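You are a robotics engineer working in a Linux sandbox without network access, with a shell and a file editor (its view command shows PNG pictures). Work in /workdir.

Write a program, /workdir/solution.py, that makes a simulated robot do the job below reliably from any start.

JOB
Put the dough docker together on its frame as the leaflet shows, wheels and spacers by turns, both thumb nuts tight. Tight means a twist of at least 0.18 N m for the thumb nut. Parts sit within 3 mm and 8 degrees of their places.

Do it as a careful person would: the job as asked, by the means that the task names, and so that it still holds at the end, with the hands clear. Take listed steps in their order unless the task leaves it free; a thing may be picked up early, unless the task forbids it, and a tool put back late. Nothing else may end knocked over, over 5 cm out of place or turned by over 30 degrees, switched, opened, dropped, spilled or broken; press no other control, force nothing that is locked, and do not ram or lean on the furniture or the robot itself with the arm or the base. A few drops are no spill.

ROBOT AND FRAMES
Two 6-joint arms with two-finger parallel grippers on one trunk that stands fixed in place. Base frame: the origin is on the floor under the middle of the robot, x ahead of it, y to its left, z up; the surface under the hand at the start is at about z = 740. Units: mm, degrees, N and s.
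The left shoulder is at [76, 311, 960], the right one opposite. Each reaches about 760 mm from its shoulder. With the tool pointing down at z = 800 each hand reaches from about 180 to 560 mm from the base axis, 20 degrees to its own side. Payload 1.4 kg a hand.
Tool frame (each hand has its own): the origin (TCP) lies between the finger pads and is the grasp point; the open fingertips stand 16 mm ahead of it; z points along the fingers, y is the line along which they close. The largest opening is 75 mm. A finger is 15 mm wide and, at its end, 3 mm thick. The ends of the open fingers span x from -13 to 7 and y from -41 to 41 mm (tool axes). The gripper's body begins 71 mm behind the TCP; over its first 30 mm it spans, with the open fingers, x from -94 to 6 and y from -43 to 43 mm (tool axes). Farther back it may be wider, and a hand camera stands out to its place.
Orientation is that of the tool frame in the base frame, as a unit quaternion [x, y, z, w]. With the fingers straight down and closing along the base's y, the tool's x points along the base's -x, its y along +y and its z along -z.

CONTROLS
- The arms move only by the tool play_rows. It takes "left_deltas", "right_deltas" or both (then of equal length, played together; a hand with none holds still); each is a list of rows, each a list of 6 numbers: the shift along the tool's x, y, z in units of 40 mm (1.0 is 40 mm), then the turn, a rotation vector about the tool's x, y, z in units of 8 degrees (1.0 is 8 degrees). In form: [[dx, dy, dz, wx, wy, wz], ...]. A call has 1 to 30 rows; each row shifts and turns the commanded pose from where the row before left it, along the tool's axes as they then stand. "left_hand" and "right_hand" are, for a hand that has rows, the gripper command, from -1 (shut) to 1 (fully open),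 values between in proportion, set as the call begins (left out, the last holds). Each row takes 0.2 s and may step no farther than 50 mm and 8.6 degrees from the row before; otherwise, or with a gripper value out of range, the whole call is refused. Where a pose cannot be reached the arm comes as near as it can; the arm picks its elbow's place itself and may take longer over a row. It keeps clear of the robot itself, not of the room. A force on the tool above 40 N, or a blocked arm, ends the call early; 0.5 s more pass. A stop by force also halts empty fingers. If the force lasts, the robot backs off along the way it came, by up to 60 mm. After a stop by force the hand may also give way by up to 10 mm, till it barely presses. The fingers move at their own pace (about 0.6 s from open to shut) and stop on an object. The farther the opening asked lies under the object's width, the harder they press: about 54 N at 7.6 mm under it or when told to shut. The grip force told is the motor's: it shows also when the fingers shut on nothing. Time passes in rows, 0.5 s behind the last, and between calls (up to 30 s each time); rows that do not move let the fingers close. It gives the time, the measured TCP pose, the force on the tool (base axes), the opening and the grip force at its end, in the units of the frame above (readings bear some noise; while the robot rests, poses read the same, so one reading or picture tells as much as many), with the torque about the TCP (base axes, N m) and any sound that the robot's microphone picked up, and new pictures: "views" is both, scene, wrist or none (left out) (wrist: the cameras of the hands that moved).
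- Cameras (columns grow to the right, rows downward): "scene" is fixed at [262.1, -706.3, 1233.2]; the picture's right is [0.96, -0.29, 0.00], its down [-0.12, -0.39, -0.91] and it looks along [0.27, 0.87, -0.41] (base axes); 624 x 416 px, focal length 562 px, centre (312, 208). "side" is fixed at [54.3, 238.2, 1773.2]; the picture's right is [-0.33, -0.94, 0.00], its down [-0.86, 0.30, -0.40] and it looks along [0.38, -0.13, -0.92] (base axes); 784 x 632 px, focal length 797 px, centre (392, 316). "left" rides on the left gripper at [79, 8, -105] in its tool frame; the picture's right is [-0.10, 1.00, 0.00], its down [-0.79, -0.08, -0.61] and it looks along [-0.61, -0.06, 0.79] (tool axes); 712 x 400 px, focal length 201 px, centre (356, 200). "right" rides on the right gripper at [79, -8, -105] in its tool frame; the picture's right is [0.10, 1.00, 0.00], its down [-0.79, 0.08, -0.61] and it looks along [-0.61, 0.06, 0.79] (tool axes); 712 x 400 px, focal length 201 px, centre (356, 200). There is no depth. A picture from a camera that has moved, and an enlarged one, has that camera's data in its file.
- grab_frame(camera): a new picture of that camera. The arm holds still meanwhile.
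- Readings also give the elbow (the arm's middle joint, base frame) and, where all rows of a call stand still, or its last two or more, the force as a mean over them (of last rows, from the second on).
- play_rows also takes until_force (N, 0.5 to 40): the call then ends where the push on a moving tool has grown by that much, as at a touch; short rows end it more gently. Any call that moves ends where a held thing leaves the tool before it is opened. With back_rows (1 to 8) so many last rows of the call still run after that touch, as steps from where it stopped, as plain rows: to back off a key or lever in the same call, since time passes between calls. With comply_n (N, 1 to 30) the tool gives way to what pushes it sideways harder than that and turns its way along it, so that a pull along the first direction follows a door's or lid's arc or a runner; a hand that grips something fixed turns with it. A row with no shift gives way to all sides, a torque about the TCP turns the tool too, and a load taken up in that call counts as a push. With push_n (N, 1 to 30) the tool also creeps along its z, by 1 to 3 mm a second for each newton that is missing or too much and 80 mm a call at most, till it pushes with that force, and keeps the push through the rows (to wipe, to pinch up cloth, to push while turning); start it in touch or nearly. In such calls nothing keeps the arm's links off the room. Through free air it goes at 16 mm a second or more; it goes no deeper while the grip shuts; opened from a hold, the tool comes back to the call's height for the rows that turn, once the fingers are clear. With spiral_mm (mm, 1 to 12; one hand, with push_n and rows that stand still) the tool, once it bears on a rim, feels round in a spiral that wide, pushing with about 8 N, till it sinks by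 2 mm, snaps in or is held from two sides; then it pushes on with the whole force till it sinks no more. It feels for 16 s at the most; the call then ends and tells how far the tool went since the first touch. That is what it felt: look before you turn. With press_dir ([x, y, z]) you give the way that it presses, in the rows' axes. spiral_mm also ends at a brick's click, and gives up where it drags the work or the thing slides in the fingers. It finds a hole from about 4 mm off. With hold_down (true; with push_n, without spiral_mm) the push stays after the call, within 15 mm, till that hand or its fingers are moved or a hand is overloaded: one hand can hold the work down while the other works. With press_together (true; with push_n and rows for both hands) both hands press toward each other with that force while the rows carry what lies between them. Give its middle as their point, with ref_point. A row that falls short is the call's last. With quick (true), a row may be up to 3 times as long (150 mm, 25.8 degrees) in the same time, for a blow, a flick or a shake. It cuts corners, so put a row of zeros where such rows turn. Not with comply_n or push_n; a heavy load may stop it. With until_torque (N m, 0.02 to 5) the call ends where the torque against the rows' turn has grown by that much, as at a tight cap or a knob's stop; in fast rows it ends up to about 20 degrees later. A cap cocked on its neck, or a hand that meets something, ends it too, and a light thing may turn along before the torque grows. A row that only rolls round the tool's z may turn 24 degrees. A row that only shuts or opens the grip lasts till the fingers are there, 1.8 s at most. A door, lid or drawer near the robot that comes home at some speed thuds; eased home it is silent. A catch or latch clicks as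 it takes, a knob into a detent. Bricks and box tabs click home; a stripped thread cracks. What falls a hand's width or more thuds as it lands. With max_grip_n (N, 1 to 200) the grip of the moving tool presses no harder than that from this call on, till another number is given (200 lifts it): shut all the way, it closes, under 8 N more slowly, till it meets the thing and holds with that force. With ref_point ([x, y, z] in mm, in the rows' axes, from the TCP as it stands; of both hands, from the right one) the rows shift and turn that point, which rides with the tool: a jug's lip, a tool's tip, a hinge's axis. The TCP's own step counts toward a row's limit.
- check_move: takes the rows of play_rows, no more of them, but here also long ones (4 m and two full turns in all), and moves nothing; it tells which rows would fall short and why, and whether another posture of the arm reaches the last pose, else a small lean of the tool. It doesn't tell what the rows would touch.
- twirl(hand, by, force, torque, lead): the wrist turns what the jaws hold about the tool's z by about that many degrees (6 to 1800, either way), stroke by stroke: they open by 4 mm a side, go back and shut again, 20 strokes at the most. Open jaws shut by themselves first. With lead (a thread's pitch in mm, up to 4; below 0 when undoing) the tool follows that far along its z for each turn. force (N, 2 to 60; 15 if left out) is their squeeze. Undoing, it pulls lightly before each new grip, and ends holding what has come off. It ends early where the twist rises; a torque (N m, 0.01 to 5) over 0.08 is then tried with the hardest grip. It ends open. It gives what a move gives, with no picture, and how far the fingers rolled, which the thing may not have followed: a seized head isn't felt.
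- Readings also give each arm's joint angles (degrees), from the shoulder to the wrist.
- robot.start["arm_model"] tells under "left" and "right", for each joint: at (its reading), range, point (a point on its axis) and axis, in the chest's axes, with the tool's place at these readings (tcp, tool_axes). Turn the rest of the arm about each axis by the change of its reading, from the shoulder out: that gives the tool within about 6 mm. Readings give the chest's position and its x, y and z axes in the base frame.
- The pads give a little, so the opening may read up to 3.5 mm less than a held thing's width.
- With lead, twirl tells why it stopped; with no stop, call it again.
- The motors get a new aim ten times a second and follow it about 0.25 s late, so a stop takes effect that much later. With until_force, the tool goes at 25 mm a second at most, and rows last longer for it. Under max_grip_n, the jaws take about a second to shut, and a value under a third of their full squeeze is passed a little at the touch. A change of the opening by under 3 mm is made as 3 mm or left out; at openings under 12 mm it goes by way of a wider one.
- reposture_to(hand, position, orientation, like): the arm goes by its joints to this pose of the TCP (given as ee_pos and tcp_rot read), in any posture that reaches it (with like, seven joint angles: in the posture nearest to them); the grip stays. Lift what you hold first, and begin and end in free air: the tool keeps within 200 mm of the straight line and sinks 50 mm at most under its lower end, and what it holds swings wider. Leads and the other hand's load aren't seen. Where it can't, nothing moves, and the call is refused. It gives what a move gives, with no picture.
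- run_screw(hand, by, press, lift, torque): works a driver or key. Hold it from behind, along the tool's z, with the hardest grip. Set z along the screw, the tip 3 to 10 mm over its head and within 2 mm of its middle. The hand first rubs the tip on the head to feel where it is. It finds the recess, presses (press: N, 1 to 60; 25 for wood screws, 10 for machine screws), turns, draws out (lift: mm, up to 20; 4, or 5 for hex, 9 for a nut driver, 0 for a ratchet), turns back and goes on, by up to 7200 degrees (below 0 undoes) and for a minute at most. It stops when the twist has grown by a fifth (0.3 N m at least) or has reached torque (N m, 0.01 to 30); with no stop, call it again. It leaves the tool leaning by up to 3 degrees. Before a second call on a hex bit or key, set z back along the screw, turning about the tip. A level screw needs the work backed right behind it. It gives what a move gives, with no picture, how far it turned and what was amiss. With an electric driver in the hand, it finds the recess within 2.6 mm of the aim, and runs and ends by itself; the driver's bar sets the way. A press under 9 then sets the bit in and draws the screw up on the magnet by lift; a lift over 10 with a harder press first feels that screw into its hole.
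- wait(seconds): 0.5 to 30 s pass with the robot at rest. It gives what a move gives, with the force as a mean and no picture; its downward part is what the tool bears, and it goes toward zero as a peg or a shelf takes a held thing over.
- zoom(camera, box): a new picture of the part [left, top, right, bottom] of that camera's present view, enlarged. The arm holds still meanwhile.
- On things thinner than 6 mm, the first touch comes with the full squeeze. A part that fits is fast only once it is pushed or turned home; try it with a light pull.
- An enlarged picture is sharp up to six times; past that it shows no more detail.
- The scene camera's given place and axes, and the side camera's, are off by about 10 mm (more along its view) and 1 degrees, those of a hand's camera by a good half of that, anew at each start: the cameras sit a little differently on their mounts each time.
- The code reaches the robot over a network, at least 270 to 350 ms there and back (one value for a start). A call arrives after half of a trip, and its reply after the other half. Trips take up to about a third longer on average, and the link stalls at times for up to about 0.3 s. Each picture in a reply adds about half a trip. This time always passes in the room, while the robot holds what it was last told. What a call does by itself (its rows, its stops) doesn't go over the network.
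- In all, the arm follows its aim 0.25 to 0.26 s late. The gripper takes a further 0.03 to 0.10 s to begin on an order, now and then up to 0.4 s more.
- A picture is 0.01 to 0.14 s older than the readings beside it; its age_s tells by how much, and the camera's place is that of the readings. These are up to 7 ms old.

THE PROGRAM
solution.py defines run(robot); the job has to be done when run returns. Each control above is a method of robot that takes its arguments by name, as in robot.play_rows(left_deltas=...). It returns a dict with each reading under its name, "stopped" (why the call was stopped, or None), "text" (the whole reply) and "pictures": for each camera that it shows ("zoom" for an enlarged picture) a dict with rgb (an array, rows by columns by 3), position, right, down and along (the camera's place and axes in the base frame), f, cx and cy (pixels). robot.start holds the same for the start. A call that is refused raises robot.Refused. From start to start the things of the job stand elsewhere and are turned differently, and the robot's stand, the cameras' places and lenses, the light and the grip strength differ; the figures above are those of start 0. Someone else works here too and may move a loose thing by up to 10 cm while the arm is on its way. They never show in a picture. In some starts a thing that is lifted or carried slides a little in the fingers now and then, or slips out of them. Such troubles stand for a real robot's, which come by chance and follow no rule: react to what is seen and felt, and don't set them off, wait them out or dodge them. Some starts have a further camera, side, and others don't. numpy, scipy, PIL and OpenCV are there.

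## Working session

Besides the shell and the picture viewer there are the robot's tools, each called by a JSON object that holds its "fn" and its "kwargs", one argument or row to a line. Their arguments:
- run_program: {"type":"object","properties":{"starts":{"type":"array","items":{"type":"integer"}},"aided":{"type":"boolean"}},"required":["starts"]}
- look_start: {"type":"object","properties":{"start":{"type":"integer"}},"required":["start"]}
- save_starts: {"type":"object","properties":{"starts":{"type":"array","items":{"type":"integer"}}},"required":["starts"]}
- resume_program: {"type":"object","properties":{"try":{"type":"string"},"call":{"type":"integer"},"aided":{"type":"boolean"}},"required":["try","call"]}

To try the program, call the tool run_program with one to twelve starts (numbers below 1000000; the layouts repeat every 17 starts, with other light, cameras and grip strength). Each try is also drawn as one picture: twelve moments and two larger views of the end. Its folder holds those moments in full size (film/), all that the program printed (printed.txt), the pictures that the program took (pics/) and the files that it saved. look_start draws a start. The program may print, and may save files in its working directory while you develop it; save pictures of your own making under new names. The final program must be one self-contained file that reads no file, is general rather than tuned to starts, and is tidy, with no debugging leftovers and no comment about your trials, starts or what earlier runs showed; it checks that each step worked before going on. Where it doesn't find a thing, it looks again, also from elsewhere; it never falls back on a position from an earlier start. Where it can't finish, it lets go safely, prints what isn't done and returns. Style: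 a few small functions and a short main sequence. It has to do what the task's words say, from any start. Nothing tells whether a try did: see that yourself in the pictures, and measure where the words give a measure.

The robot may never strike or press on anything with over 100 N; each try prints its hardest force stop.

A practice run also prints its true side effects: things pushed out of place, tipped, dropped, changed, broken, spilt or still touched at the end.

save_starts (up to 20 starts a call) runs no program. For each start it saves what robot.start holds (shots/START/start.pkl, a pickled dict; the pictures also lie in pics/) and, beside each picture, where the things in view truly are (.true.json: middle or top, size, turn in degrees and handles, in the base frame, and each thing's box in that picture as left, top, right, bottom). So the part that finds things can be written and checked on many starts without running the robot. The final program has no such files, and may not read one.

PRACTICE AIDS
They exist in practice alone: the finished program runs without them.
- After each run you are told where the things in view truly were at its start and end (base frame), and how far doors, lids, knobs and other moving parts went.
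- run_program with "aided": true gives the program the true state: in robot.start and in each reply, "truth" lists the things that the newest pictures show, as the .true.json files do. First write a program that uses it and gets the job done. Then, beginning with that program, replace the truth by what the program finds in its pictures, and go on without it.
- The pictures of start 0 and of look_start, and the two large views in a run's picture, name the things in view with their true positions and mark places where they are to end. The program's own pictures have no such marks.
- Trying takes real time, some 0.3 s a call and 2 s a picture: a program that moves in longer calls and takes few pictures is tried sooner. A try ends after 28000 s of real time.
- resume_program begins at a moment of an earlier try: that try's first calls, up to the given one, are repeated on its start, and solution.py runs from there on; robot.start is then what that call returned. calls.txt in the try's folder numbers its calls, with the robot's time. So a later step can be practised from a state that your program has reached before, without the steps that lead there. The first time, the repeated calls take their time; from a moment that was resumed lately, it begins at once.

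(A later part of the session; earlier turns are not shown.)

```bash
cd /workdir && cat src/d_arm.py src/dev.py src/e_calib.py
```

```text
# ---------------------------------------------------------------- an arm

JOINTS = [0, 1, 3, 4, 5, 6]
ELBOW_LEAST = 29 * DEG      # the arm is all but straight there
CROSSING = 892.0            # the height above which the hands cross the bench
FRICTION = np.array([0.14, 0.36, 0.16, 0.14, 0.15, 0.16]) * DEG      # how far each joint trails its aim


# Sections of a finger from its tip to its root: place along z, far edge, thickness.
FINGER = [(13.5, -8, 3.2), (-14, -31, 7.6), (-25, -41, 12), (-35, -54, 16.4), (-65, -94, 30)]


def hand_blocks(opening):
    """The fingers and the gripper's body in the tool's axes, as blocks of eight corners."""
    blocks = [corners(pose(p=[-44, 0, -86]), [50, 43, 17]), corners(pose(p=[-44, 0, -170]), [28, 28, 67])]
    for s in (-1, 1):
        cuts = [[(x, s * (opening / 2 + y), z) for x in (far, 5.3) for y in (0, thick)] for z, far, thick in FINGER]
        blocks += [a + b for a, b in zip(cuts, cuts[1:])]
    return np.array(blocks)


@cache
def hand_points(opening):
    """Points all over the hand and its camera, with the margin that each is to keep from things."""
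    blocks = hand_blocks(opening)
    camera = [corners(pose(p=[79, 0, -105]), [13, 21, 13]), corners(pose(p=[25, 0, -112]), [40, 8, 6])]
    points = np.vstack([skin(blocks[0], 12), skin(blocks[1], 22)] + [skin(b, 9) for b in [*blocks[2:], *camera]])
    points = points[np.unique(np.round(points / (5, 3, 5)), axis=0, return_index=True)[1]]
    return points, np.interp(points[:, 2], [-70, -20, 5], [2.5, 0.5, -1.5])


def in_plane(v, out):
    """Vectors in an arm's upright plane, as complex numbers: height + outwards * i."""
    return v[..., 2] + 1j * (v * out).sum(-1)


class Arm:
    """One arm with its camera. Poses are true ones: the readings corrected by the calibration."""

    def __init__(self, robot, side):
        self.robot, self.side = robot, side
        start, model = robot.start, robot.start['arm_model'][side]
        chest = pose(np.array(start['chest axes']).T, start['chest position'])
        self.zero = np.array(model['at'])[JOINTS] * DEG
        self.limits = np.array(model['range'])[JOINTS].T * DEG
        self.points = apply(chest, np.array(model['point'])[JOINTS])
        self.axes = unit(np.array(model['axis'])[JOINTS] @ chest[:3, :3].T)
        self.home = chest @ pose(Rotation.from_matrix(np.array(model['tool_axes']).T).as_matrix(), model['tcp'])
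        self.base, self.out = self.points[0] * [1, 1, 0], np.cross(self.axes[1], Z)
        wrist = self.points[4] + (self.points[5] - self.points[4]) @ self.axes[4] * self.axes[4]
        bends = in_plane(np.vstack([self.points[1:4], wrist]) - self.base, self.out)
        self.wrist, self.shoulder, self.links = at(inv(self.home), wrist), bends[0], np.diff(bends)
        self.offsets, self.lead, self.sag = np.zeros((3, 6))
        self.take(start)
        self.target, self.aim = self.angles(self.read_pose), self.read_pose
        self.lens = Picture(start['pictures'][side])
        self.mount = self.nominal_mount = inv(self.read_pose) @ self.lens.read_pose

    def take(self, reply):
        self.read_pose = pose(Rotation.from_quat(reply[self.side + '_tcp_rot']).as_matrix(),
                              reply[self.side + '_ee_pos'])
        self.opening, self.reply = reply[self.side + '_grip_width'], reply

    # kinematics

    def forward(self, q):
        """The tool's pose at these joint angles."""
        T, turns = np.eye(4), rot((q - self.zero)[..., None] * self.axes)
        for k, point in enumerate(self.points):
            T = T @ pose(turns[..., k, :, :], point - turns[..., k, :, :] @ point)
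        return T @ self.home

    def stretch(self, goal):
        """For tool poses: the way outwards, the last link's direction, and the span of upper arm and forearm."""
        wrist = at(goal, self.wrist) - self.base
        out = unit(wrist * [1, 1, 0])
        way = np.exp(1j * np.angle(in_plane(goal[..., :3, 2], out)))
        return out, way, in_plane(wrist, out) - abs(self.links[2]) * way - self.shoulder

    @property
    def longest(self):
        return abs(self.links[0] + self.links[1] * np.exp(1j * (ELBOW_LEAST + self.offsets[2] - self.zero[2])))

    def slack(self, goal):
        """How much farther than these true poses the arm could reach."""
        return self.longest - abs(self.stretch(goal)[2])

    def angles(self, goal, longest=np.inf):
        """The joint angles for tool poses, or for the nearest ones with a span no longer than this."""
        out, way, span = self.stretch(goal)
        upper, fore, _ = abs(self.links)
        span = span * np.minimum(1, longest / abs(span))
        cos = (upper ** 2 + abs(span) ** 2 - fore ** 2) / (2 * upper * abs(span))
        elbow = upper * span / abs(span) * np.exp(-1j * np.arccos(np.clip(cos, -1, 1)))
        pitches = np.angle(np.stack([elbow, span - elbow, way], -1) / self.links)
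        swivel = (bearing(out) - bearing(self.out))[..., None] * self.axes[0, 2]
        arm = rot(swivel * self.axes[0]) @ rot(pitches[..., 2:] * self.axes[1])
        rest = np.swapaxes(arm, -1, -2) @ goal[..., :3, :3] @ self.home[:3, :3].T
        yaw = angle_about(self.axes[4], self.axes[5], rest @ self.axes[5])
        roll = angle_about(self.axes[5], self.axes[4] @ rest, self.axes[4])
        turns = np.concatenate([swivel, np.diff(pitches, prepend=0), np.stack([yaw, roll], -1)], -1)
        middle = self.limits.mean(0)
        return middle + wrap(self.zero + turns - middle)

    def room(self, goal):
        """How far the joints stay from their limits at these true poses; below zero is out of reach."""
        q = self.angles(goal) - self.offsets
        joints = np.minimum(q - self.limits[0], self.limits[1] - q).min(-1)
        return np.minimum(joints, (2.5 + self.slack(goal) / 2) * DEG)

    def azimuth(self, point):
        return bearing(point - self.base)

    @property
    def pose(self):
        return self.forward(self.angles(self.read_pose) + self.offsets)

    @property
    def goal(self):
        return self.forward(self.target + self.offsets)

    @property
    def miss(self):
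        return (self.pose - self.goal)[:3, 3]

    # motion

    def command(self, rows, opening=None, **options):
        if opening is not None:
            options[self.side + '_hand'] = float(np.clip(opening / 37.5 - 1, -1, 1))
        self.take(self.robot.play_rows(**{self.side + '_deltas': np.round(rows, 6).tolist()}, **options))
        stopped = self.reply['stopped'] or 'out of reach' in self.reply['text'] and 'out of reach'
        if stopped:
            self.target, self.aim = self.angles(self.read_pose), self.read_pose
            if 'until_torque' not in options:
                raise Trouble(f'the {self.side} arm was stopped: {stopped}')
        return not stopped

    def play(self, path, free=True, **options):
        """Goes through these true poses, a row each, aiming off for friction and sag; tells whether all ran.

        After a free move, what it fell short by is taken into the sag.
        """
        aims, angles = [self.aim], self.angles(np.asarray(path), self.longest) - self.offsets
        for q in np.clip(angles, self.limits[0] + 2 * DEG, self.limits[1] - 2 * DEG):
            self.lead = np.clip(self.lead + 3 * (q - self.target), -FRICTION, FRICTION)
            self.target, T = q, self.forward(q + self.lead)
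            aims += list(between(aims[-1], pose(rot(self.sag[3:]) @ T[:3, :3], T[:3, 3] + self.sag[:3]), 48, 8.4))
        aims, self.aim = np.array(aims), aims[-1]
        rows = twist(inv(aims[:-1]) @ aims[1:]) / np.repeat([40, 8 * DEG], 3)
        JOINTLOG(self, self.angles(aims), free)
        if not all(self.command(rows[first:first + 30], **options) for first in range(0, len(rows), 30)):
            return False
        JOINTLOG(self)
        if free:
            short = np.r_[-self.miss, rotvec(self.goal[:3, :3] @ self.pose[:3, :3].T)]
            most = np.repeat([6, DEG], 3)
            self.sag += np.clip(0.2 * norm(self.miss), 0.3, 0.8) * np.clip(short, -most, most)
            self.sag = np.clip(self.sag, -2 * most, 2 * most)
        return True

    def move(self, *goals, mm=30, deg=6, **options):
        """Goes straight through the goals, in rows of about that size."""
        path = [self.goal]
        for goal in goals:
            path += list(between(path[-1], goal, mm, deg))
        return self.play(path[1:], **options)

    def settle(self, within=1.0, tries=4):
        """Makes up for what is left of the way."""
        for _ in range(tries):
            if norm(self.miss) > within:
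                self.move(self.goal)

    def arc(self, start, goal):
        """Poses along the straight line of the joint angles."""
        a, b = self.angles(np.array([start, goal]), self.longest)
        return self.forward(np.linspace(a, b, int(2 + abs(b - a).max() / (15 * DEG))))

    def swing(self, goal, **options):
        return self.move(*self.arc(self.goal, goal)[1:], mm=38, deg=7, **options)

    def raised(self, T, by):
        """This much higher, and as much nearer to the robot as the arm's reach demands."""
        T = shifted(T, max(by, 0) * Z)
        for _ in range(50):
            if self.slack(T) > 0:
                break
            T = shifted(T, 4 * unit((self.base - T[:3, 3]) * [1, 1, 0]))
        return T

    def travel(self, goal, load=np.zeros((1, 3)), opening=None):
        """Goes up, across above the frame's studs and down to the goal; load is points that ride along."""
        points = np.vstack([hand_points(75)[0], load])

        def clear(T):
            return self.raised(T, CROSSING - apply(T, points)[:, 2].min())

        start = self.goal
        if norm((goal - start)[:2, 3]) < 12 and norm(twist(inv(start) @ goal)[3:]) < 6 * DEG:
            marks = []
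        else:
            marks = [self.raised(start, min(40, (clear(start) - start)[2, 3]))]
            marks += [clear(T) for T in self.arc(clear(start), clear(goal))]
        self.move(*marks, goal, mm=36, deg=7, opening=opening)

    def grip(self, opening, rows=3, **options):
        self.command(np.zeros((rows, 6)), opening, **options)

    # seeing

    @property
    def camera(self):
        return self.pose @ self.mount

    def look(self, points=None, with_hand=False):
        """A picture, enlarged on these points, with the camera's true pose; it waits for the arm to rest."""
        box = np.r_[0, 0, self.lens.size]
        if points is not None:
            pixels = np.clip(self.lens.project(apply(inv(self.camera), points)), 0, self.lens.size)
            size = self.lens.size * np.clip((np.ptp(pixels, axis=0) / self.lens.size).max(), 1 / 6, 1)
            corner = np.clip((pixels.min(0) + pixels.max(0) - size) / 2, 0, self.lens.size - size)
            box = np.r_[corner, corner + size]
        for _ in range(4):
            picture = Picture(self.robot.zoom(camera=self.side, box=box.tolist())['pictures']['zoom'])
            before, self.read_pose = self.read_pose, picture.read_pose @ inv(self.nominal_mount)
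            if norm(before[:3, 3] - self.read_pose[:3, 3]) < 1:
                break
        picture.joints, picture.pose = self.angles(self.read_pose), self.camera
        for piece in [] if with_hand else hand_blocks(self.opening):
            picture.hide(apply(inv(self.mount), piece))
        return picture


import pickle,time
from PIL import Image
np.set_printoptions(precision=2,suppress=True,linewidth=200)
def DBG(*a):
    with open('log.txt','a') as f: print(*[('%.2f'%x if isinstance(x,(float,np.floating)) else x) for x in a],file=f)
def truth(robot,word,reply=None):
    return [t for t in (reply or robot.start)['truth'] if word in t['name']]
def fixed_zoom(robot,cam,c,half,name=None):
    p=Picture(robot.start['pictures'][cam]);u=p.project(apply(inv(p.read_pose),corners(pose(p=c),half)))
    size=p.size*np.clip((np.ptp(u,axis=0)/p.size).max(),1/6,1);k=np.clip((u.min(0)+u.max(0)-size)/2,0,p.size-size)
    r=robot.zoom(camera=cam,box=np.r_[k,k+size].tolist())
    if name:Image.fromarray(r['pictures']['zoom']['rgb']).save(name+'.png')
    return r
def draw(pic,T,model,scale=1,im=None,col=(255,0,255)):
    if im is None: im=cv2.resize(pic.rgb.astype(np.uint8),None,fx=scale,fy=scale,interpolation=cv2.INTER_CUBIC)
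    u,n=contour(pic,T,model(inv(T)[:3,3]))
    for p in u[pic.shows(u)]:cv2.circle(im,tuple(np.round(((p+.5)*scale-.5)*16).astype(int)),10,col,-1,cv2.LINE_AA,4)
    return im
def save(pic,name): Image.fromarray(pic if isinstance(pic,np.ndarray) else pic.rgb.astype(np.uint8)).save(name+'.png')
def keep(pic): 
    d=dict(pic.__dict__);d['rgb']=pic.rgb.astype(np.uint8);return d
def revive(d):
    p=Picture.__new__(Picture);p.__dict__.update(d);p.rgb=d['rgb'].astype(np.float32);p.__dict__.setdefault('free',np.pad(np.ones(p.size[::-1]-8,np.uint8),4));return p
def dump_state(arms,nest,name='state.pkl'):
    pickle.dump(dict(nest=nest,arms={a.side:{k:(keep(v) if k=='lens' else v) for k,v in a.__dict__.items() if k not in('robot','reply')} for a in arms}),open(name,'wb'))


class Spy:
    """counts calls, keeps the last truth"""
    def __init__(s,r,n=0): s.r=r;s.start=r.start;s.Refused=r.Refused;s.last=r.start;s.n=n;s.t=0
    def __getattr__(s,k):
        def f(**kw):
            x=getattr(s.r,k)(**kw);s.n+=1;s.t=x.get('time',s.t)
            if x.get('truth'):s.last=x
            if x.get('stopped'):DBG('  STOPPED',k,x['stopped'])
            for l in x['text'].split('\n'):
                if 'sound' in l.lower() or 'heard' in l.lower() or 'out of reach' in l:DBG('  SOUND',l)
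            return x
        return f
def CHECKPOINT(bench,name):
    r=bench.arms[0].robot
    d=dict(n=r.n,nest=bench.nest,busy=bench.busy and bench.busy.side,things=[(t.kind.name,t.pose,t.loose) for t in bench.things],
           arms={a.side:{k:(keep(v) if k=='lens' else v) for k,v in a.__dict__.items() if k not in('robot','reply')} for a in bench.arms})
    pickle.dump(d,open(f'cp_{name}.pkl','wb'));DBG('CHECKPOINT',name,'call',r.n,'time',r.t)
def RESTORE(path,robot=None):
    d=pickle.load(open(path,'rb'));arms=[];robot=robot and Spy(robot,d['n'])
    for side,v in d['arms'].items():
        a=Arm.__new__(Arm);a.__dict__.update(v);a.lens=revive(a.lens);a.robot=robot;arms.append(a)
        if a.aim.shape==(6,):
            A,B=a.forward(a.aim),a.forward(a.aim-a.sag);a.aim=A;a.sag=np.r_[(A-B)[:3,3],rotvec(A[:3,:3]@B[:3,:3].T)]
        a.limits[0,2]=2*DEG
        if robot and side+'_ee_pos' in robot.start:a.take(robot.start)
    b=Bench(arms,d['nest']);K={k.name:k for k in [NEST,BOARD,LEAFLET]+PARTS}
    b.things=[Thing(K[n],T,l) for n,T,l in d['things']];b.busy=next((a for a in arms if a.side==d['busy']),None)
    return b
def SHOW(picture,T,outline,name):
    SHOW.n=getattr(SHOW,'n',0)+1
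    im=draw(picture,inv(picture.pose)@T,outline) if T is not None else picture.rgb.astype(np.uint8)
    Image.fromarray(im[::-1,::-1].copy()).save(f'v{SHOW.n:03d}_{name.strip()}.jpg',quality=88)


def describe(b,p):
    if not np.isfinite(p.cost):return '%s@%d,%d INF'%(p.thing.kind.name[:2],*p.thing.place[:2])
    G=p.thing.pose@p.spin@p.hold
    return '%s@%d,%d %s c%.1f t%d h%d%s'%(p.thing.kind.name[:2],*p.thing.place[:2],p.arm.side[0],p.cost,np.degrees(np.arcsin(-G[2,0])),np.degrees(wrap(bearing(np.cross(G[:3,1],Z))-p.arm.azimuth(G[:3,3]))),'' if p.rest is None else ' ->%d,%d y%d T%d'%(*p.rest[:2,3],np.degrees(bearing(p.rest[:3,0])),np.degrees(np.arccos(p.rest[2,2]))))
def TRUE_ERROR(d):
    try:
        r=d.arm.robot;word=d.kind.name.split()[-1];p=(d.bench.load or d.thing).pose[:3,3]
        n=min(truth(r,word,r.last),key=lambda t:norm(np.array(t['centre'])-p));f=truth(r,'frame',r.last)[0]
        return 'true',(np.array(n['centre'])-np.array(f['centre'])).tolist(),'tilts',n['tilt'],f['tilt'],'yaws',n['yaw'],f['yaw']
    except Exception as x:return ''


def JOINTLOG(arm,aims=None,free=None):
    import sys
    if aims is not None:
        f=sys._getframe(2);names=[]
        while f and len(names)<4:names.append(f.f_code.co_name);f=f.f_back
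        JOINTLOG.row=dict(side=arm.side,aims=np.array(aims),free=free,target=arm.target.copy(),sag=arm.sag.copy(),lead=arm.lead.copy(),before=arm.angles(arm.read_pose),who=names)
    else:
        with open('joints.pkl','ab') as f:pickle.dump(dict(JOINTLOG.row,read=arm.angles(arm.read_pose),miss=arm.miss,ft=arm.reply[arm.side+'_ft_force'],tq=arm.reply[arm.side+'_wrist_torque'],n=getattr(arm.robot,'n',0)),f)




def PROBE(w,twist):
    if twist>.09 and 'truth' in w.arm.robot.start:
        w.arm.look(corners(pose(p=w.thing.place),(30,30,20)));DBG('    probe',twist,w.depth,TRUE_ERROR(w))
# ---------------------------------------------------------------- calibration

# Views of the nest: towards it and sideways (mm), height above it, heading and tilt (degrees).
CALIBRATION_VIEWS = [(-130, 0, 200, 0, 20), (-140, 90, 150, -35, 22), (-150, 0, 80, 0, 18), (-190, 0, 130, 0, 42),
                     (-140, -90, 150, 35, 22), (-80, -40, 170, 0, 24), (-130, 40, 120, 10, 35)]
SIDE_VIEWS = [(-80, 50, 150, -25, 35), (-80, -50, 150, 25, 35)]


def facing(arm, nest, view):
    """The tool's pose for such a view."""
    *offset, heading, tilt = view
    azimuth = arm.azimuth(nest[:3, 3])
    return pointing(nest[:3, 3] + rot(azimuth * Z) @ offset, azimuth + heading * DEG, tilt * DEG)


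def sight_nest(arm, nest, doubt):
    """A picture with the nest's pose in it, or None; doubt is how far off it may look (radians)."""
    picture = arm.look(corners(shifted(nest, 10 * Z), np.array([45, 75, 25]) + 150 * doubt))
    T = slide(nest_outline, picture, inv(picture.pose) @ nest, picture.f * doubt)
    for reaches in ((20, 14, 9, 5), (9, 5, 3, 3)):
        T, share, information = fit(nest_outline, picture, T, [30, 30, 30, 0.2, 0.2, 0.2], reaches)
    return (arm, picture, T, information) if share > 0.6 else None


def sight_fingers(arm):
    """The tool's pose in the camera, from the outline of the open fingers; or None."""
    picture = arm.look(apply(arm.pose, [(x, y, z) for y in (-62, 62) for x, z in ((25, 20), (-25, -25))]), True)
    outline, nominal, fits = finger_outline(arm.opening), inv(arm.nominal_mount), []
    for depth in (0, -6, 6, -12, 12):
        T = shifted(nominal, depth * Z)
        T[:3, 3] = slide(lambda eye: outline, picture, T, 0.1 * picture.f)[:3, 3]
        fits.append(fit(lambda eye: outline, picture, T, np.repeat([8, 0.008], 3), (20, 14, 9, 5, 3, 3)))
    T, share, _ = max(fits, key=lambda result: result[1])
    DBG('fingers', [round(f[1], 2) for f in fits], twist(inv(arm.nominal_mount) @ inv(T))[:3])
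    return T if share > 0.7 else None


def adjust(arms, nest, sightings, fingers):
    """Finds the joint offsets, the cameras' mounts and the nest's place that agree best with all views."""
    slack = np.diag(np.repeat([0.7, 0.15 * DEG], 3) ** 2)
    scales = [np.linalg.cholesky(inv(inv(information) + slack)).T for *_, information in sightings]

    def unpack(x):
        place = shifted(nest @ pose(rot(x[2] * Z)), [x[0], x[1], 0])
        return place, {arm: (part[:6], arm.nominal_mount @ untwist(part[6:]))
                       for arm, part in zip(arms, x[3:].reshape(-1, 12))}

    def misfit(x):
        place, own = unpack(x)
        views = [scale @ twist(inv(arm.forward(picture.joints + own[arm][0]) @ own[arm][1] @ T) @ place)
                 for (arm, picture, T, _), scale in zip(sightings, scales)]
        tips = [twist(inv(T) @ inv(own[arm][1])) / np.repeat([0.15, 0.01], 3) for arm, T in fingers]
        return np.concatenate(views + tips + [x / spread])

    spread = np.r_[50, 50, 0.1, np.tile(np.repeat([0.02, 0.04, 5, 0.01], [1, 5, 3, 3]), len(arms))]
    result = least_squares(misfit, 0 * spread, x_scale=spread, loss='soft_l1', f_scale=2, max_nfev=15)
    place, own = unpack(result.x)
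    for arm in arms:
        arm.offsets, arm.mount = own[arm]
    DBG('calib', result.x[:3], [np.degrees(a.offsets) for a in arms], 'rms', result.fun[:6 * len(sightings)].std())
    return place


def calibrate(arms, nest):
    """Looks at the nest from several sides with each arm; returns its exact place."""
    sightings, fingers = [], []
    for arm in arms:
        own = []
        for view in CALIBRATION_VIEWS:
            arm.swing(facing(arm, nest, view), opening=75)
            if arm not in dict(fingers) and (T := sight_fingers(arm)) is not None:
                fingers.append((arm, T))
            if sighting := sight_nest(arm, nest, 0.05 if own else 0.17):
                own.append(sighting)
                if len(own) == 1:
                    nest = adjust(arms, nest, sightings + own, fingers)
        if len(own) < 4 or arm not in dict(fingers):
            raise Trouble(f'the {arm.side} arm could not be calibrated')
        sightings += own
        nest = adjust(arms, nest, sightings, fingers)
        park(arm)
    return nest


def park(arm):
    azimuth = np.sign(arm.base[1]) * 12 * DEG
    arm.travel(pointing(arm.base + rot(azimuth * Z) @ [230, 0, 990], azimuth, 10 * DEG))
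```

```bash
cd /workdir && cat src/f_kinds.py src/g_see.py src/j_nut.py
```

```text
# ---------------------------------------------------------------- the kinds of things

PAD = np.array([-1.5, 0, 7])        # the middle of the fingers' pads, in the tool's axes
TILTS = (-28, -15, 0, 15, 25, 32, 38, 43, 47, 51)
ODD_TILTS = (60, 75, 90, 135, -50, -70, -90, -135)      # for parts that do not lie flat
ALL_ROUND = range(0, 360, 45)


@dataclass(eq=False)
class Kind:
    name: str
    count: int
    outline: object
    colour: tuple               # how much lighter, browner and greener than the table it is
    patch: float                # the radius of a patch of this colour
    solids: list
    guesses: np.ndarray         # ways in which it may be found lying at the origin
    turn: tuple                 # how far it may be turned from these, about its own axes
    spins: np.ndarray = None    # turns about its own axes that leave it the same
    grips: dict = None          # poses of the tool in its own axes, under what it costs extra to use them
    rests: np.ndarray = None    # ways in which it may be set down at the origin
    play: np.ndarray = None     # ways in which it may have turned in its seat
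    width: float = 0            # between the fingers
    mouth: float = 0            # the height of its hole's lower end
    squeeze: float = 25

    def __post_init__(self):
        self.hull = np.vstack([solid.points() for solid in self.solids])
        self.radius, self.opening = norm(self.hull, axis=1).max(), self.width + 9
        if self.grips:
            self.holds = np.vstack(list(self.grips.values()))
            self.fees = np.concatenate([[fee] * len(holds) for fee, holds in self.grips.items()])


@dataclass(eq=False)
class Thing:
    kind: Kind
    pose: np.ndarray
    loose: bool = True
    moved: bool = False

    @property
    def place(self):
        return self.pose[:3, 3]

    @property
    def solids(self):
        return [solid.placed(self.pose) for solid in self.kind.solids]

    @property
    def hull(self):
        return apply(self.pose, self.kind.hull)


def pinches(place, headings, tilts=TILTS):
    """Poses of the tool with a pad on either side of a place, the pads' lowest corners at its height."""
    heading, tilt = (a.ravel() * DEG for a in np.meshgrid(headings, tilts))
    pads = place + np.outer(6.5 * (abs(np.sin(tilt)) + abs(np.cos(tilt))), Z)
    return pointing(pads, heading, tilt) @ pose(p=-PAD)


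def lying(height, yaws=(0,), roll=0):
    """Poses at this height over the origin, rolled about x and then turned about z (degrees)."""
    return pose(rot(np.outer(yaws, DEG * Z)) @ rot(roll * DEG * X), height * Z)


NEST = Kind(
    'frame', 1, nest_outline, (0.2, 0.45, 0), 60, guesses=lying(NEST_HEIGHT, (0, -12, 12)), turn=(0.1, 0.1, 0.2),
    solids=[block(-9.5 * Z, (40, 71, 9.5)), block(-17 * Z, (12, 95, 2)),
            block((0, ROD_Y, 54), (4, 54)), block((0, POST_Y, 54), (4, 4, 54))])
BOARD = Kind(
    'board', 1, board_outline, (0.1, 0.5, 0), 100, guesses=lying(10, (0, -12, 12, -24, 24)), turn=(0.002, 0.002, 0.2),
    solids=[block(-5 * Z, (95, 100, 5)), block((58, -16, 16), (13, 6, 17)), block((55, 70, 9), (4, 4, 9)),
            block((-50, 26, 4), (21, 4, 5)), block((-50, 74, 4), (21, 4, 5))])
LEAFLET = Kind(
    'leaflet', 1, leaflet_outline, (0.5, 0, 0), 100, guesses=lying(0, (0, -6, 6)), turn=(0.003, 0.01, 0.1),
    solids=[block((49, 0, 149), (50, 210, 148)).placed(LEANING)])
WHEEL = Kind(
    'wheel', 4, wheel_outline, (0.65, 0, 0), 20, [Solid((17, 6)), Solid((27.5, 2.5))],
    guesses=lying(6, (0, 12, 24)), turn=(0.05, 0.05, 0.3), spins=spins(10),
    grips={0: pinches(0.5 * Z, (0, -8, 8))},
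    rests=lying(6, (0, 18)), play=spins(30)[:3], width=34, mouth=-6)
SPACER = Kind(
    'spacer', 3, spacer_outline, (-0.55, -0.1, 0.45), 10, [Solid((9.5, 6))],
    guesses=np.vstack([lying(6), lying(9.5, range(0, 180, 30), 90)]), turn=(0.08, 0.08, 0.1),
    spins=np.vstack([spins(24), spins(24) @ spins(2, X)[1]]),
    grips={0: pinches(-4.5 * Z, [0], TILTS + ODD_TILTS[:3])},
    rests=np.vstack([lying(6), lying(9.5, ALL_ROUND, 25)]), play=spins(1), width=19, mouth=-6)
NUT = Kind(
    'thumb nut', 2, nut_outline, (-1.1, 0, 0), 14, [Solid((14, 5.5)), block(-7.5 * Z, (8, 2))],
    guesses=np.vstack([lying(9.5, (0, 15, 30)), lying(14, ALL_ROUND, 50), lying(14, ALL_ROUND, 90),
                       lying(5.5, (0, 22), 180)]), turn=(0.2, 0.2, 0.3), spins=spins(8),
    grips={0: np.vstack([pinches(-6.5 * Z, (0, 15, 30)), pinches(-7.5 * Z, (0, 22), ODD_TILTS)])},
    rests=np.vstack([lying(9.5), lying(12, ALL_ROUND[::2], 24), lying(14, ALL_ROUND[::2], 90)]),
    play=spins(24)[:3], width=28, mouth=-9.5)
PLATE = Kind(
    'side plate', 1, plate_outline, (0.35, 0, 0), 20, [Solid((13, 39, 2.5))],
    guesses=lying(21.5, (0, -15, 15, -30, 30, -50, 50, -70, 70, 90)), turn=(0.03, 0.03, 0.2), spins=spins(2),
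    grips={fee: pinches(place, [90], TILTS[3:]) for fee, place in ((0, -7 * Z), (0.7, (0, -11, -6)), (1, -2 * Z))},
    rests=lying(2.5, range(0, 180, 30)), play=spins(120, X)[[0, 1, -1]], width=26, mouth=-2.5, squeeze=40)
FLAT = inv(lying(0, roll=90))       # the table's axes in those of a handle that lies on it
HANDLE = Kind(
    'handle', 1, handle_outline, (-0.55, -0.1, 0.5), 26,
    [Solid((9.1, 9.1, 44.5)), Solid((11.3, 55), pose(rot(90 * DEG * Y), 64 * X))],
    guesses=lying(14, range(0, 360, 20), 90) @ pose(p=-35 * X), turn=(0.1, 0.2, 0.1), spins=spins(2, X),
    grips={0: FLAT @ np.vstack([pinches((62, 0, -8.5), (0, 180), (0, 8, 16, -8, -16, -28, 25, 33, 40, 47)),
                                pinches((0, -27, -7), (-90, 90))]),
           2: FLAT @ pinches((0, -29, -7), (-105, -75, 75, 105), TILTS[5:])},
    rests=lying(11.3, range(0, 360, 30), 90) @ pose(p=-45 * X), play=spins(1), width=22.6, mouth=-44.5, squeeze=45)
RACK = pose(p=(-49, 50, 12))        # where the board's two ribs bear the side plate
PARTS = [HANDLE, WHEEL, SPACER, NUT, PLATE]
ROUND = [WHEEL, SPACER, NUT]

# The leaflet's steps: each part and its seat in the nest's axes.
STEPS = [((WHEEL, SPACER)[k % 2], pose(p=(0, ROD_Y, 9 + 12 * k))) for k in range(7)] + [
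    (HANDLE, pose(rot(-90 * DEG * Z), (0, POST_Y, 44.5))), (PLATE, pose(p=91 * Z)),
    (NUT, pose(p=(0, POST_Y, 102.5))), (NUT, pose(p=(0, ROD_Y, 102.5)))]


# ---------------------------------------------------------------- finding and measuring things

# Views of the bench: azimuth towards the arm's own side (degrees), reach and height (mm), tilt (degrees).
SURVEY_VIEWS = [(-25, 250, 1040, 22), (-12, 430, 1000, 24), (-12, 230, 1030, 0), (14, 330, 1020, 20),
                (-38, 430, 1000, 18), (-20, 480, 1040, 5)]


def below(T):
    return np.r_[T[:2, 3], TABLE]


def view_bench(arm, view):
    azimuth, reach, height, tilt = view
    azimuth *= np.sign(arm.base[1]) * DEG
    arm.travel(pointing(arm.base + rot(azimuth * Z) @ [reach, 0, height], azimuth, tilt * DEG), opening=75)
    return arm.look()


def patches(picture, kind, low, high):
    """Places on the table between two corners that stand out in the kind's colour, the clearest first."""
    step = 3.0
    grid = np.stack(np.meshgrid(*(np.arange(a, b, step) for a, b in zip(low, high)), [TABLE + 12]), -1)[:, :, 0]
    pixels = picture.project(apply(inv(picture.pose), grid))
    seen, colours = picture.shows(pixels), np.log(picture.sample(pixels) + 8) @ np.transpose([LIGHT, WOOD, GREEN])
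    table = np.median(colours[seen & (colours[..., 1] <= np.median(colours[seen, 1]))], 0)
    likeness = np.exp(-np.square((colours - table - kind.colour) / (0.55, 0.27, 0.25)).sum(-1))

    def mean(radius):
        total, weight = (ndimage.gaussian_filter(a * seen, radius / step) for a in (likeness, 1.0))
        return total / (weight + 0.05)

    score = (mean(0.55 * kind.patch) - mean(1.5 * kind.patch)) * seen
    peaks = (score == ndimage.maximum_filter(score, int(2.5 * kind.patch / step))) & (score > 0.1)
    peaks[[0, -1]] = peaks[:, [0, -1]] = False
    return list(grid[peaks][np.argsort(-score[peaks])] - 12 * Z)


def match(picture, outline, guess, doubt, turn, screens=(), strict=False):
    """Fits an outline that may lie this far from the guess (mm, radians), behind these solids.

    Returns its pose and the share of it that was found; unless strict, edges of any tone count in the end.
    """
    screens = [solid.placed(inv(guess)) for solid in screens if solid.distance(guess[:3, 3]) < 150]

    def model(eye):
        return clear_of(screens, outline(eye), eye, (-90, 0))

    T = inv(picture.pose) @ guess
    shown, whole = model(inv(T)[:3, 3]), outline(inv(T)[:3, 3])
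    if len(shown) < 12:
        return guess, 0.0
    middle = at(T, shown[:, :3].mean(0))
    T[:3, 3] = slide(model, picture, T, picture.f * doubt / max(middle[2], 0.5 * norm(middle)))[:3, 3]
    sigma = np.r_[np.full(3, 0.6 * doubt), np.broadcast_to(turn, 3)]
    T, _, _ = fit(model, picture, T, sigma, (14, 9, 6))
    T, share, _ = fit(model if strict else lambda eye: toneless(model(eye)), picture, T, sigma, (5, 3, 3))
    return picture.pose @ T, share * min(1, len(shown) / len(whole) / 0.7)


def search(picture, outline, guesses, doubt, turn, screens):
    """Matches one guess after another until one fits well; returns the best pose and its share."""
    best, most = None, 0
    for guess in guesses:
        T, share = match(picture, outline, guess, doubt, turn, screens)
        if share > most + 0.03 or best is None:
            best, most = T, share
        if most > 0.85:
            break
    return best, most


def refine(picture, kind, T, doubt, screens, pivot, turns=spins(1)):
    """Searches near a pose: in these turns, then nearer and farther, then swung about a pivot."""
    guesses = [*T @ turns, *shifted(T, np.outer([-0.04, 0.04], (T - picture.pose)[:3, 3]))]
    guesses += [turned(T, angle * DEG * axis, pivot) for angle in (10, -10, 20, -20, 30, -30) for axis in T[:3, :3].T]
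    return search(picture, lambda eye: toneless(kind.outline(eye)), guesses, doubt, (0.04, 0.04, 0.06), screens)


def identify(picture, kind, spot, doubt, least, screens=(), last=None):
    """The pose of a thing that lies near a spot as it last did or in one of its usual ways.

    None if less than the least share of its outline is found.
    """
    guesses = [last] * (last is not None) + list(shifted(kind.guesses, spot))
    T, share = search(picture, kind.outline, guesses, doubt, kind.turn, screens)
    if kind in PARTS and 0.5 < share < 0.8:
        T, share = refine(picture, kind, T, 4, screens, T[:3, 3])
    DBG('  identify', kind.name, spot[:2], share, T[:3, 3])
    SHOW(picture, T, kind.outline, 'id_' + kind.name[:5])
    if share < least or abs(apply(T, kind.hull)[:, 2].min() - TABLE - 10) > 30 + doubt / 3:
        return None
    return T @ spins(2, X)[1] if kind in (WHEEL, SPACER, PLATE) and T[2, 2] < -0.3 else T


def close_up(arm, kind, T, doubt):
    return arm.look(np.vstack([apply(shifted(T, d), kind.hull) for d in corners(np.eye(4), (doubt + 3,) * 3)]))


def measure(arm, kind, T, doubt=4, screens=(), turns=spins(1)):
    """The pose of a part at the fingers that is close to where it is expected, in one of these turns."""
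    picture = close_up(arm, kind, T, doubt)
    seen, share = refine(picture, kind, T, doubt, screens, at(arm.pose, PAD), turns)
    DBG('  measure', kind.name, share, (seen - T)[:3, 3], np.degrees(twist(inv(T) @ seen)[3:]))
    SHOW(picture, seen, kind.outline, 'm_' + kind.name[:5])
    if share < 0.62:
        raise Trouble(f'the {kind.name} is not where it should be')
    return seen


def find_nest(arms):
    for view in SURVEY_VIEWS:
        for arm in arms:
            for spot in patches(view_bench(arm, view), NEST, (250, -350), (750, 350))[:3]:
                picture = arm.look(corners(pose(p=spot), (90, 130, 40)))
                if (T := identify(picture, NEST, spot, 50, 0.75)) is not None:
                    return pose(rot(bearing(T[:3, 0]) * Z), [*T[:2, 3], TABLE + NEST_HEIGHT])
            park(arm)
    raise Trouble('the frame was not found')


class Bench:
    """What is known of the things on the table."""

    def __init__(self, arms, nest):
        self.arms, self.nest, self.things = arms, nest, [Thing(NEST, nest, loose=False)]
        self.low, self.high = (225, nest[1, 3] - 295), nest[:2, 3] + (280, 510)
        self.bounds = [block(at(nest, (0, -710, 0)), (600, 400, 12)), block(at(nest, (0, 710, 0)), (600, 200, 600)),
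                       block((0, 0, 500), (186, 700, 358))]       # the next job's tray, the wall, the robot
        self.busy = self.load = None        # the arm at work, and what it holds
        self.hold, self.failed = np.eye(4), []      # the hold last aimed at, and those that did no good

    def of(self, kind):
        return [thing for thing in self.things if thing.kind is kind]

    def loose(self, kind):
        return [thing for thing in self.of(kind) if thing.loose]

    def forget(self, *things):
        self.things = [thing for thing in self.things if thing not in things]

    def crowds(self, thing, kind, within):
        """Whether a thing lies this close to a part of this kind, or may be hiding one."""
        hides = not thing.moved and len(self.of(kind)) < kind.count
        return hides or any(clearance(thing.solids, other.hull) < within for other in self.loose(kind))

    def solids(self, but=None):
        return self.bounds + [solid for thing in self.things if thing is not but for solid in thing.solids]

    def screens(self, but=None):
        """The solids that may stand in the way of a view."""
        return [solid for thing in self.things if thing is not but and thing.kind is not BOARD
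                for solid in thing.solids]

    def use(self, arm):
        """Gets the other arm out of the way."""
        if self.busy not in (None, arm):
            park(self.busy)
        self.busy = arm

    def grounded(self, kind, T, way=Z, most=7):
        """The pose moved along the way, by the small error that would leave a thing in the air or in the table."""
        hull = apply(T, kind.hull)
        board = [solid for thing in self.of(BOARD) for solid in thing.solids if kind in PARTS]
        gap = min(hull[:, 2].min() - TABLE, clearance(board, hull))
        return shifted(T, -np.clip(gap, -most, most) * way / way[2])

    def candidates(self, picture, kind):
        """Where a thing of this kind may lie, how far from there, and in what pose most likely."""
        if kind is LEAFLET:
            return [(at(self.nest, (200, 0, -NEST_HEIGHT)), 110, None)]
        for thing in self.things:
            for solid in thing.solids * (thing.kind is not BOARD):
                picture.hide(apply(inv(picture.pose), solid.points()))
        spots = patches(picture, kind, self.low, self.high)[:kind.count - len(self.of(kind)) + 2]
        racks = [board.pose @ RACK for board in self.of(BOARD) if kind is PLATE]
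        return [(below(T), 15, T) for T in racks] + [(spot, 12 + 0.4 * kind.radius, None) for spot in spots]

    def survey(self, kinds):
        """Looks from one place after another until all things of these kinds are known; at first it is choosy."""
        rounds = [(SURVEY_VIEWS[:3], 0.8), (SURVEY_VIEWS[3:], 0.7)]
        for arm, view, least in [(arm, view, least) for views, least in rounds for arm in self.arms for view in views]:
            missing = [kind for kind in kinds if len(self.of(kind)) < kind.count]
            if not missing:
                return
            self.use(arm)
            picture = view_bench(arm, view)
            DBG('view', arm.side, view, [k.name for k in missing])
            for kind in missing:
                for spot, doubt, likely in self.candidates(picture, kind):
                    if len(self.of(kind)) < kind.count:
                        self.inspect(arm, kind, spot, doubt, least, likely)

    def inspect(self, arm, kind, spot, doubt, least, likely):
        picture = arm.look(corners(pose(p=spot + 10 * Z), np.array([1, 1, 0.4]) * (kind.radius + doubt)))
        T = identify(picture, kind, spot, doubt, least, self.screens(), likely)
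        if T is not None:
            T = self.grounded(kind, T, (picture.pose - T)[:3, 3], 40)
            new = all(norm(T[:3, 3] - thing.place) > 25 for thing in self.loose(kind))
            if new and clearance(self.screens(), T[None, :3, 3]) > 0:
                self.things.append(Thing(kind, T, loose=kind in PARTS))

    def examine(self, thing):
        """Takes the nearer camera close to a thing and looks anew."""
        arm = min(self.arms, key=lambda arm: norm(thing.place - arm.base))
        azimuth, reach = arm.azimuth(thing.place), norm((thing.place - arm.base)[:2])
        self.use(arm)
        spot = arm.base + rot(azimuth * Z) @ [max(reach - 140, 200), 0, CROSSING + 30]
        arm.travel(pointing(spot, azimuth, np.interp(reach, [300, 700], [0, 30]) * DEG), opening=75)
        self.revise(arm, thing)

    def revise(self, arm, thing):
        """Looks anew at a thing and its close neighbours, and returns its pose as this arm sees it."""
        picture = close_up(arm, thing.kind, thing.pose, 22)
        seen = identify(picture, thing.kind, below(thing.pose), 22, 0.66, self.screens(thing), thing.pose)
        if seen is None:
            self.forget(thing)
            raise Trouble(f'a {thing.kind.name} is no longer where it was')
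        thing.pose = self.grounded(thing.kind, seen)
        for other in self.things:
            if other is not thing and (other.loose or other.kind is BOARD) and clearance(other.solids, thing.hull) < 30:
                T, share = match(close_up(arm, other.kind, other.pose, 14), other.kind.outline, other.pose, 14,
                                 np.minimum(other.kind.turn, 0.04), self.screens(other))
                DBG('  neighbour', other.kind.name, share, (T - other.pose)[:3, 3])
                if share > 0.5:
                    other.pose = self.grounded(other.kind, T)
        return seen


# ---------------------------------------------------------------- tightening a nut

STROKE_STEP = 7                         # degrees a row
STRAIN, FIRM, HARD = 0.1, 0.3, 0.55     # twists beyond the joints' friction, in N m


class Screwing(Station):
    """A nut is turned down in strokes: fast ones while it is well above the plate, then row by row."""

    def __init__(self, bench, thing, seat):
        sweeps = [self.sweep(bench, arm, thing, seat, tilt) for arm in bench.arms for tilt in (38, 43, 47, 52)]
        _, arm, self.tools = max(sweeps, key=lambda sweep: sweep[0])
        DBG('  sweep', arm.side, len(self.tools), [round(float(s[0]), 1) for s in sweeps])
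        if len(self.tools) < 6:
            raise Trouble('there is no room to turn the thumb nut')
        super().__init__(bench, arm, thing, seat)
        self.torques, self.firm, self.wary = [0.1], 0, False
        self.depth = self.full - (thing.place - at(bench.nest, seat[:3, 3]))[2]

    @staticmethod
    def sweep(bench, arm, thing, seat, tilt):
        """The longest clockwise stroke round a seated nut: its merit, the arm, the tool's poses in the nest's axes."""
        azimuth = (arm.azimuth(thing.place) - bearing(bench.nest[:3, 0])) / DEG
        tools = pinches(seat[:3, 3] - 4.5 * Z, azimuth + STROKE_STEP * np.arange(8, -9, -1), [tilt])
        slack = arm.slack(bench.nest @ tools)
        runs, count = ndimage.label((slack > 20) & (hand_costs(bench, arm, thing, bench.nest @ tools, 10) < 2.5))
        rows = max([runs < 0] + [runs == k + 1 for k in range(count)], key=sum)
        return rows.sum() + slack[rows].min(initial=100) / 100 - tilt / 20, arm, tools[rows]

    def path(self, lower=0):
        return self.frame @ shifted(self.tools, (self.full - self.depth - lower) * Z)

    def turn(self, rows, **options):
        """Turns the gripped nut, pressing the frame lightly into its nest; returns the twist beyond friction."""
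        ran = self.arm.play(self.path(2)[rows], free=False, **options)
        DBG('   turned', rows[-1], self.arm.opening, self.arm.miss, self.arm.reply[self.arm.side + '_wrist_torque'], self.arm.reply[self.arm.side + '_ft_force'])
        if self.arm.opening < NUT.width - 6:
            raise Trouble('the fingers slipped off the thumb nut')
        torque = self.arm.reply[self.arm.side + '_wrist_torque'][2]
        twist = torque - min(np.median(self.torques), 0.25)
        self.torques.append(torque)
        self.wary |= not ran or twist > STRAIN
        return twist

    def creep(self):
        """A stroke row by row, with a new grip before slipping fingers can roll off; tells whether it ended tight."""
        strained = 0
        for row in range(1, len(self.tools)):
            twist = self.turn([row])
            self.firm += twist > FIRM
            if twist > HARD or self.firm >= 8:
                return True
            strained += twist > STRAIN
            if strained == 2:
                strained = 0
                self.arm.grip(NUT.opening)
                self.arm.grip(0, 5)
        return False

    def stroke(self):
        """Grips the nut and turns it; unless it is tight then, opens and goes back."""
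        arm = self.arm
        arm.settle(2.5, 2)
        arm.grip(0, 5, max_grip_n=50)
        fast, self.wary = not self.wary and self.depth < self.full - 3.5, False
        if fast:
            self.turn(range(len(self.tools)), until_torque=0.25)
        elif self.creep():
            return True
        row = np.argmin(norm(twist(inv(self.path()) @ arm.pose)[:, 3:], axis=1))
        advance = PITCH * STROKE_STEP * row / 360
        self.depth, self.thing.pose = self.depth + advance, shifted(self.thing.pose, -advance * Z)
        arm.play([arm.goal] * 2 + list(self.path()[row::-1]), opening=NUT.opening + 2)
        return False


def tighten(bench, thing, seat):
    work = Screwing(bench, thing, seat)
    arm = work.arm
    bench.use(arm)
    arm.travel(work.path(-25)[0], opening=NUT.opening + 2)
    work.arrive()
    arm.move(work.path()[0], mm=5)
    for count in range(700 // len(work.tools)):
        if count % 4 == 0:
            arm.settle(1.5, 1)
            work.depth = max(work.find(work.depth, within=5), THREAD)
            arm.move(work.path()[0], mm=5)
            DBG('  stroke', count, 'depth', work.depth)
        if work.stroke():
            arm.grip(NUT.opening + 2)
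            depth = work.find(work.full - 1, within=4)
            DBG('TIGHT', count, work.depth, depth, 'firm', work.firm, 't', arm.robot.t)
            return arm.move(arm.raised(arm.goal, 35), mm=10)
    raise Trouble('the thumb nut would not go tight')
```

```bash
cd /workdir && ls shots shots/9 shots/9/pics; ls runs | tail -30; cat build.sh ev.sh t43.py t42.py
```

```text
shots:
0
1
10
11
12
13
14
15
16
2
3
4
5
6
7
8
9

shots/9:
pics
start.pkl

shots/9/pics:
000_left.json
000_left.png
000_left.true.json
000_right.json
000_right.png
000_right.true.json
000_scene.json
000_scene.png
000_scene.true.json
000_side.json
000_side.png
000_side.true.json
019_start8
020_start6
021_start6
022_start6
023_start14
024_start14
025_start6
026_start6
027_start1
027_start12
027_start14
027_start15
027_start2
027_start3
027_start4
027_start6
027_start7
027_start8
028_start17
028_start18
028_start19
028_start21
028_start22
028_start24
028_start27
028_start28
028_start30
028_start31
028_start32
028_start33
#!/bin/bash
# usage: build.sh extra.py...
cat src/[a-c]_*.py src/dev.py src/[d-y]_*.py "$@" > solution.py; python3 -m py_compile solution.py
#!/bin/bash
for d in runs/$1; do echo -n "$(basename $d): "; grep -E "SEATED|CAUGHT|TROUBLE|TIGHT|STOPPED|^END" $d/log.txt | sed -E 's/ t [0-9.]*$//; s/SEATED (.).*/\1/; s/TROUBLE/!/; s/stopped in row.*hand\): //; s/; the commanded.*//; s/where it should be/seen/; s/was found where a hand can take it/found/' | uniq -c | awk '{n=$1;$1="";printf "%s%s;",$0,(n>1?" x" n:"")}' | cut -c1-900; echo; done
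exec(open('/workdir/solution.py').read())
import sys,glob
for f in sorted(glob.glob(f'runs/{sys.argv[1]}/cp_survey.pkl'))[int(sys.argv[2])::2]:
    b=RESTORE(f);out=[];t0=time.time()
    def rest(p):p.thing.pose=p.rest if not .7<p.rest[2,2]<.99 else pose(p=[*p.rest[:2,3],740-p.thing.kind.mouth]);p.thing.moved=True
    for t in [t for k in PARTS for t in b.loose(k)]:
        w=walled_in(b,t);c=t.kind is HANDLE and b.crowds(t,SPACER,15)
        if w or c:
            p=plan(b,t,dict(STEPS)[t.kind],True);out.append(('W' if w else '')+('C' if c else '')+' '+describe(b,p))
            if p.cost<np.inf:rest(p)
    out.append('%.0fs >>'%(time.time()-t0))
    for kind,seat in STEPS:
        if not b.loose(kind):out.append('missing');continue
        for k in range(3):
            p=min((plan(b,t,seat) for t in b.loose(kind)),key=lambda p:p.cost)
            if p.cost>4.5 or p.rest is not None:out.append(describe(b,p))
            if p.rest is None:break
            rest(p)
        p.thing.pose=b.nest@seat;p.thing.loose=False
    print(f.split('/')[1],' | '.join(out),'%.0fs'%(time.time()-t0),flush=True)
exec(open('/workdir/solution.py').read())
import sys
def why(b,arm,thing,T):
    q=arm.angles(T)-arm.offsets;j=np.minimum(q-arm.limits[0],arm.limits[1]-q)
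    p,m=hand_points(thing.kind.opening);c=apply(T,p)
    gaps=[(clearance(t.solids,c,m),t.kind.name[:4]) for t in b.things if t is not thing]+[(clearance(b.bounds,c,m),'bnd'),((c[:,2]-TABLE-m).min(),'tab')]
    g=min(gaps);return 'sl%4d j%d:%3d g%4.1f %s'%(arm.slack(T),np.argmin(j),np.degrees(j.min()),*g)
if __name__=='__main__':
  b=RESTORE(sys.argv[1]);h=b.of(HANDLE)[0];print(b.nest[:3,3],h.pose)
  for t in b.things:print(t.kind.name,t.place,t.loose)
  h.pose=shifted(h.pose,[float(x) for x in sys.argv[2:5]])
  for arm in b.arms:
    for s,spin in enumerate(HANDLE.spins):
        for k,hold in enumerate(HANDLE.holds):
            T=h.pose@spin@hold
            if T[2,2]<0 and arm.slack(T)>-15:print(arm.side[0],s,k,'t%d h%d'%(np.degrees(np.arcsin(-T[2,0])),np.degrees(bearing(np.cross(T[:3,1],Z)))),why(b,arm,h,T),hand_costs(b,arm,h,T[None]))
```

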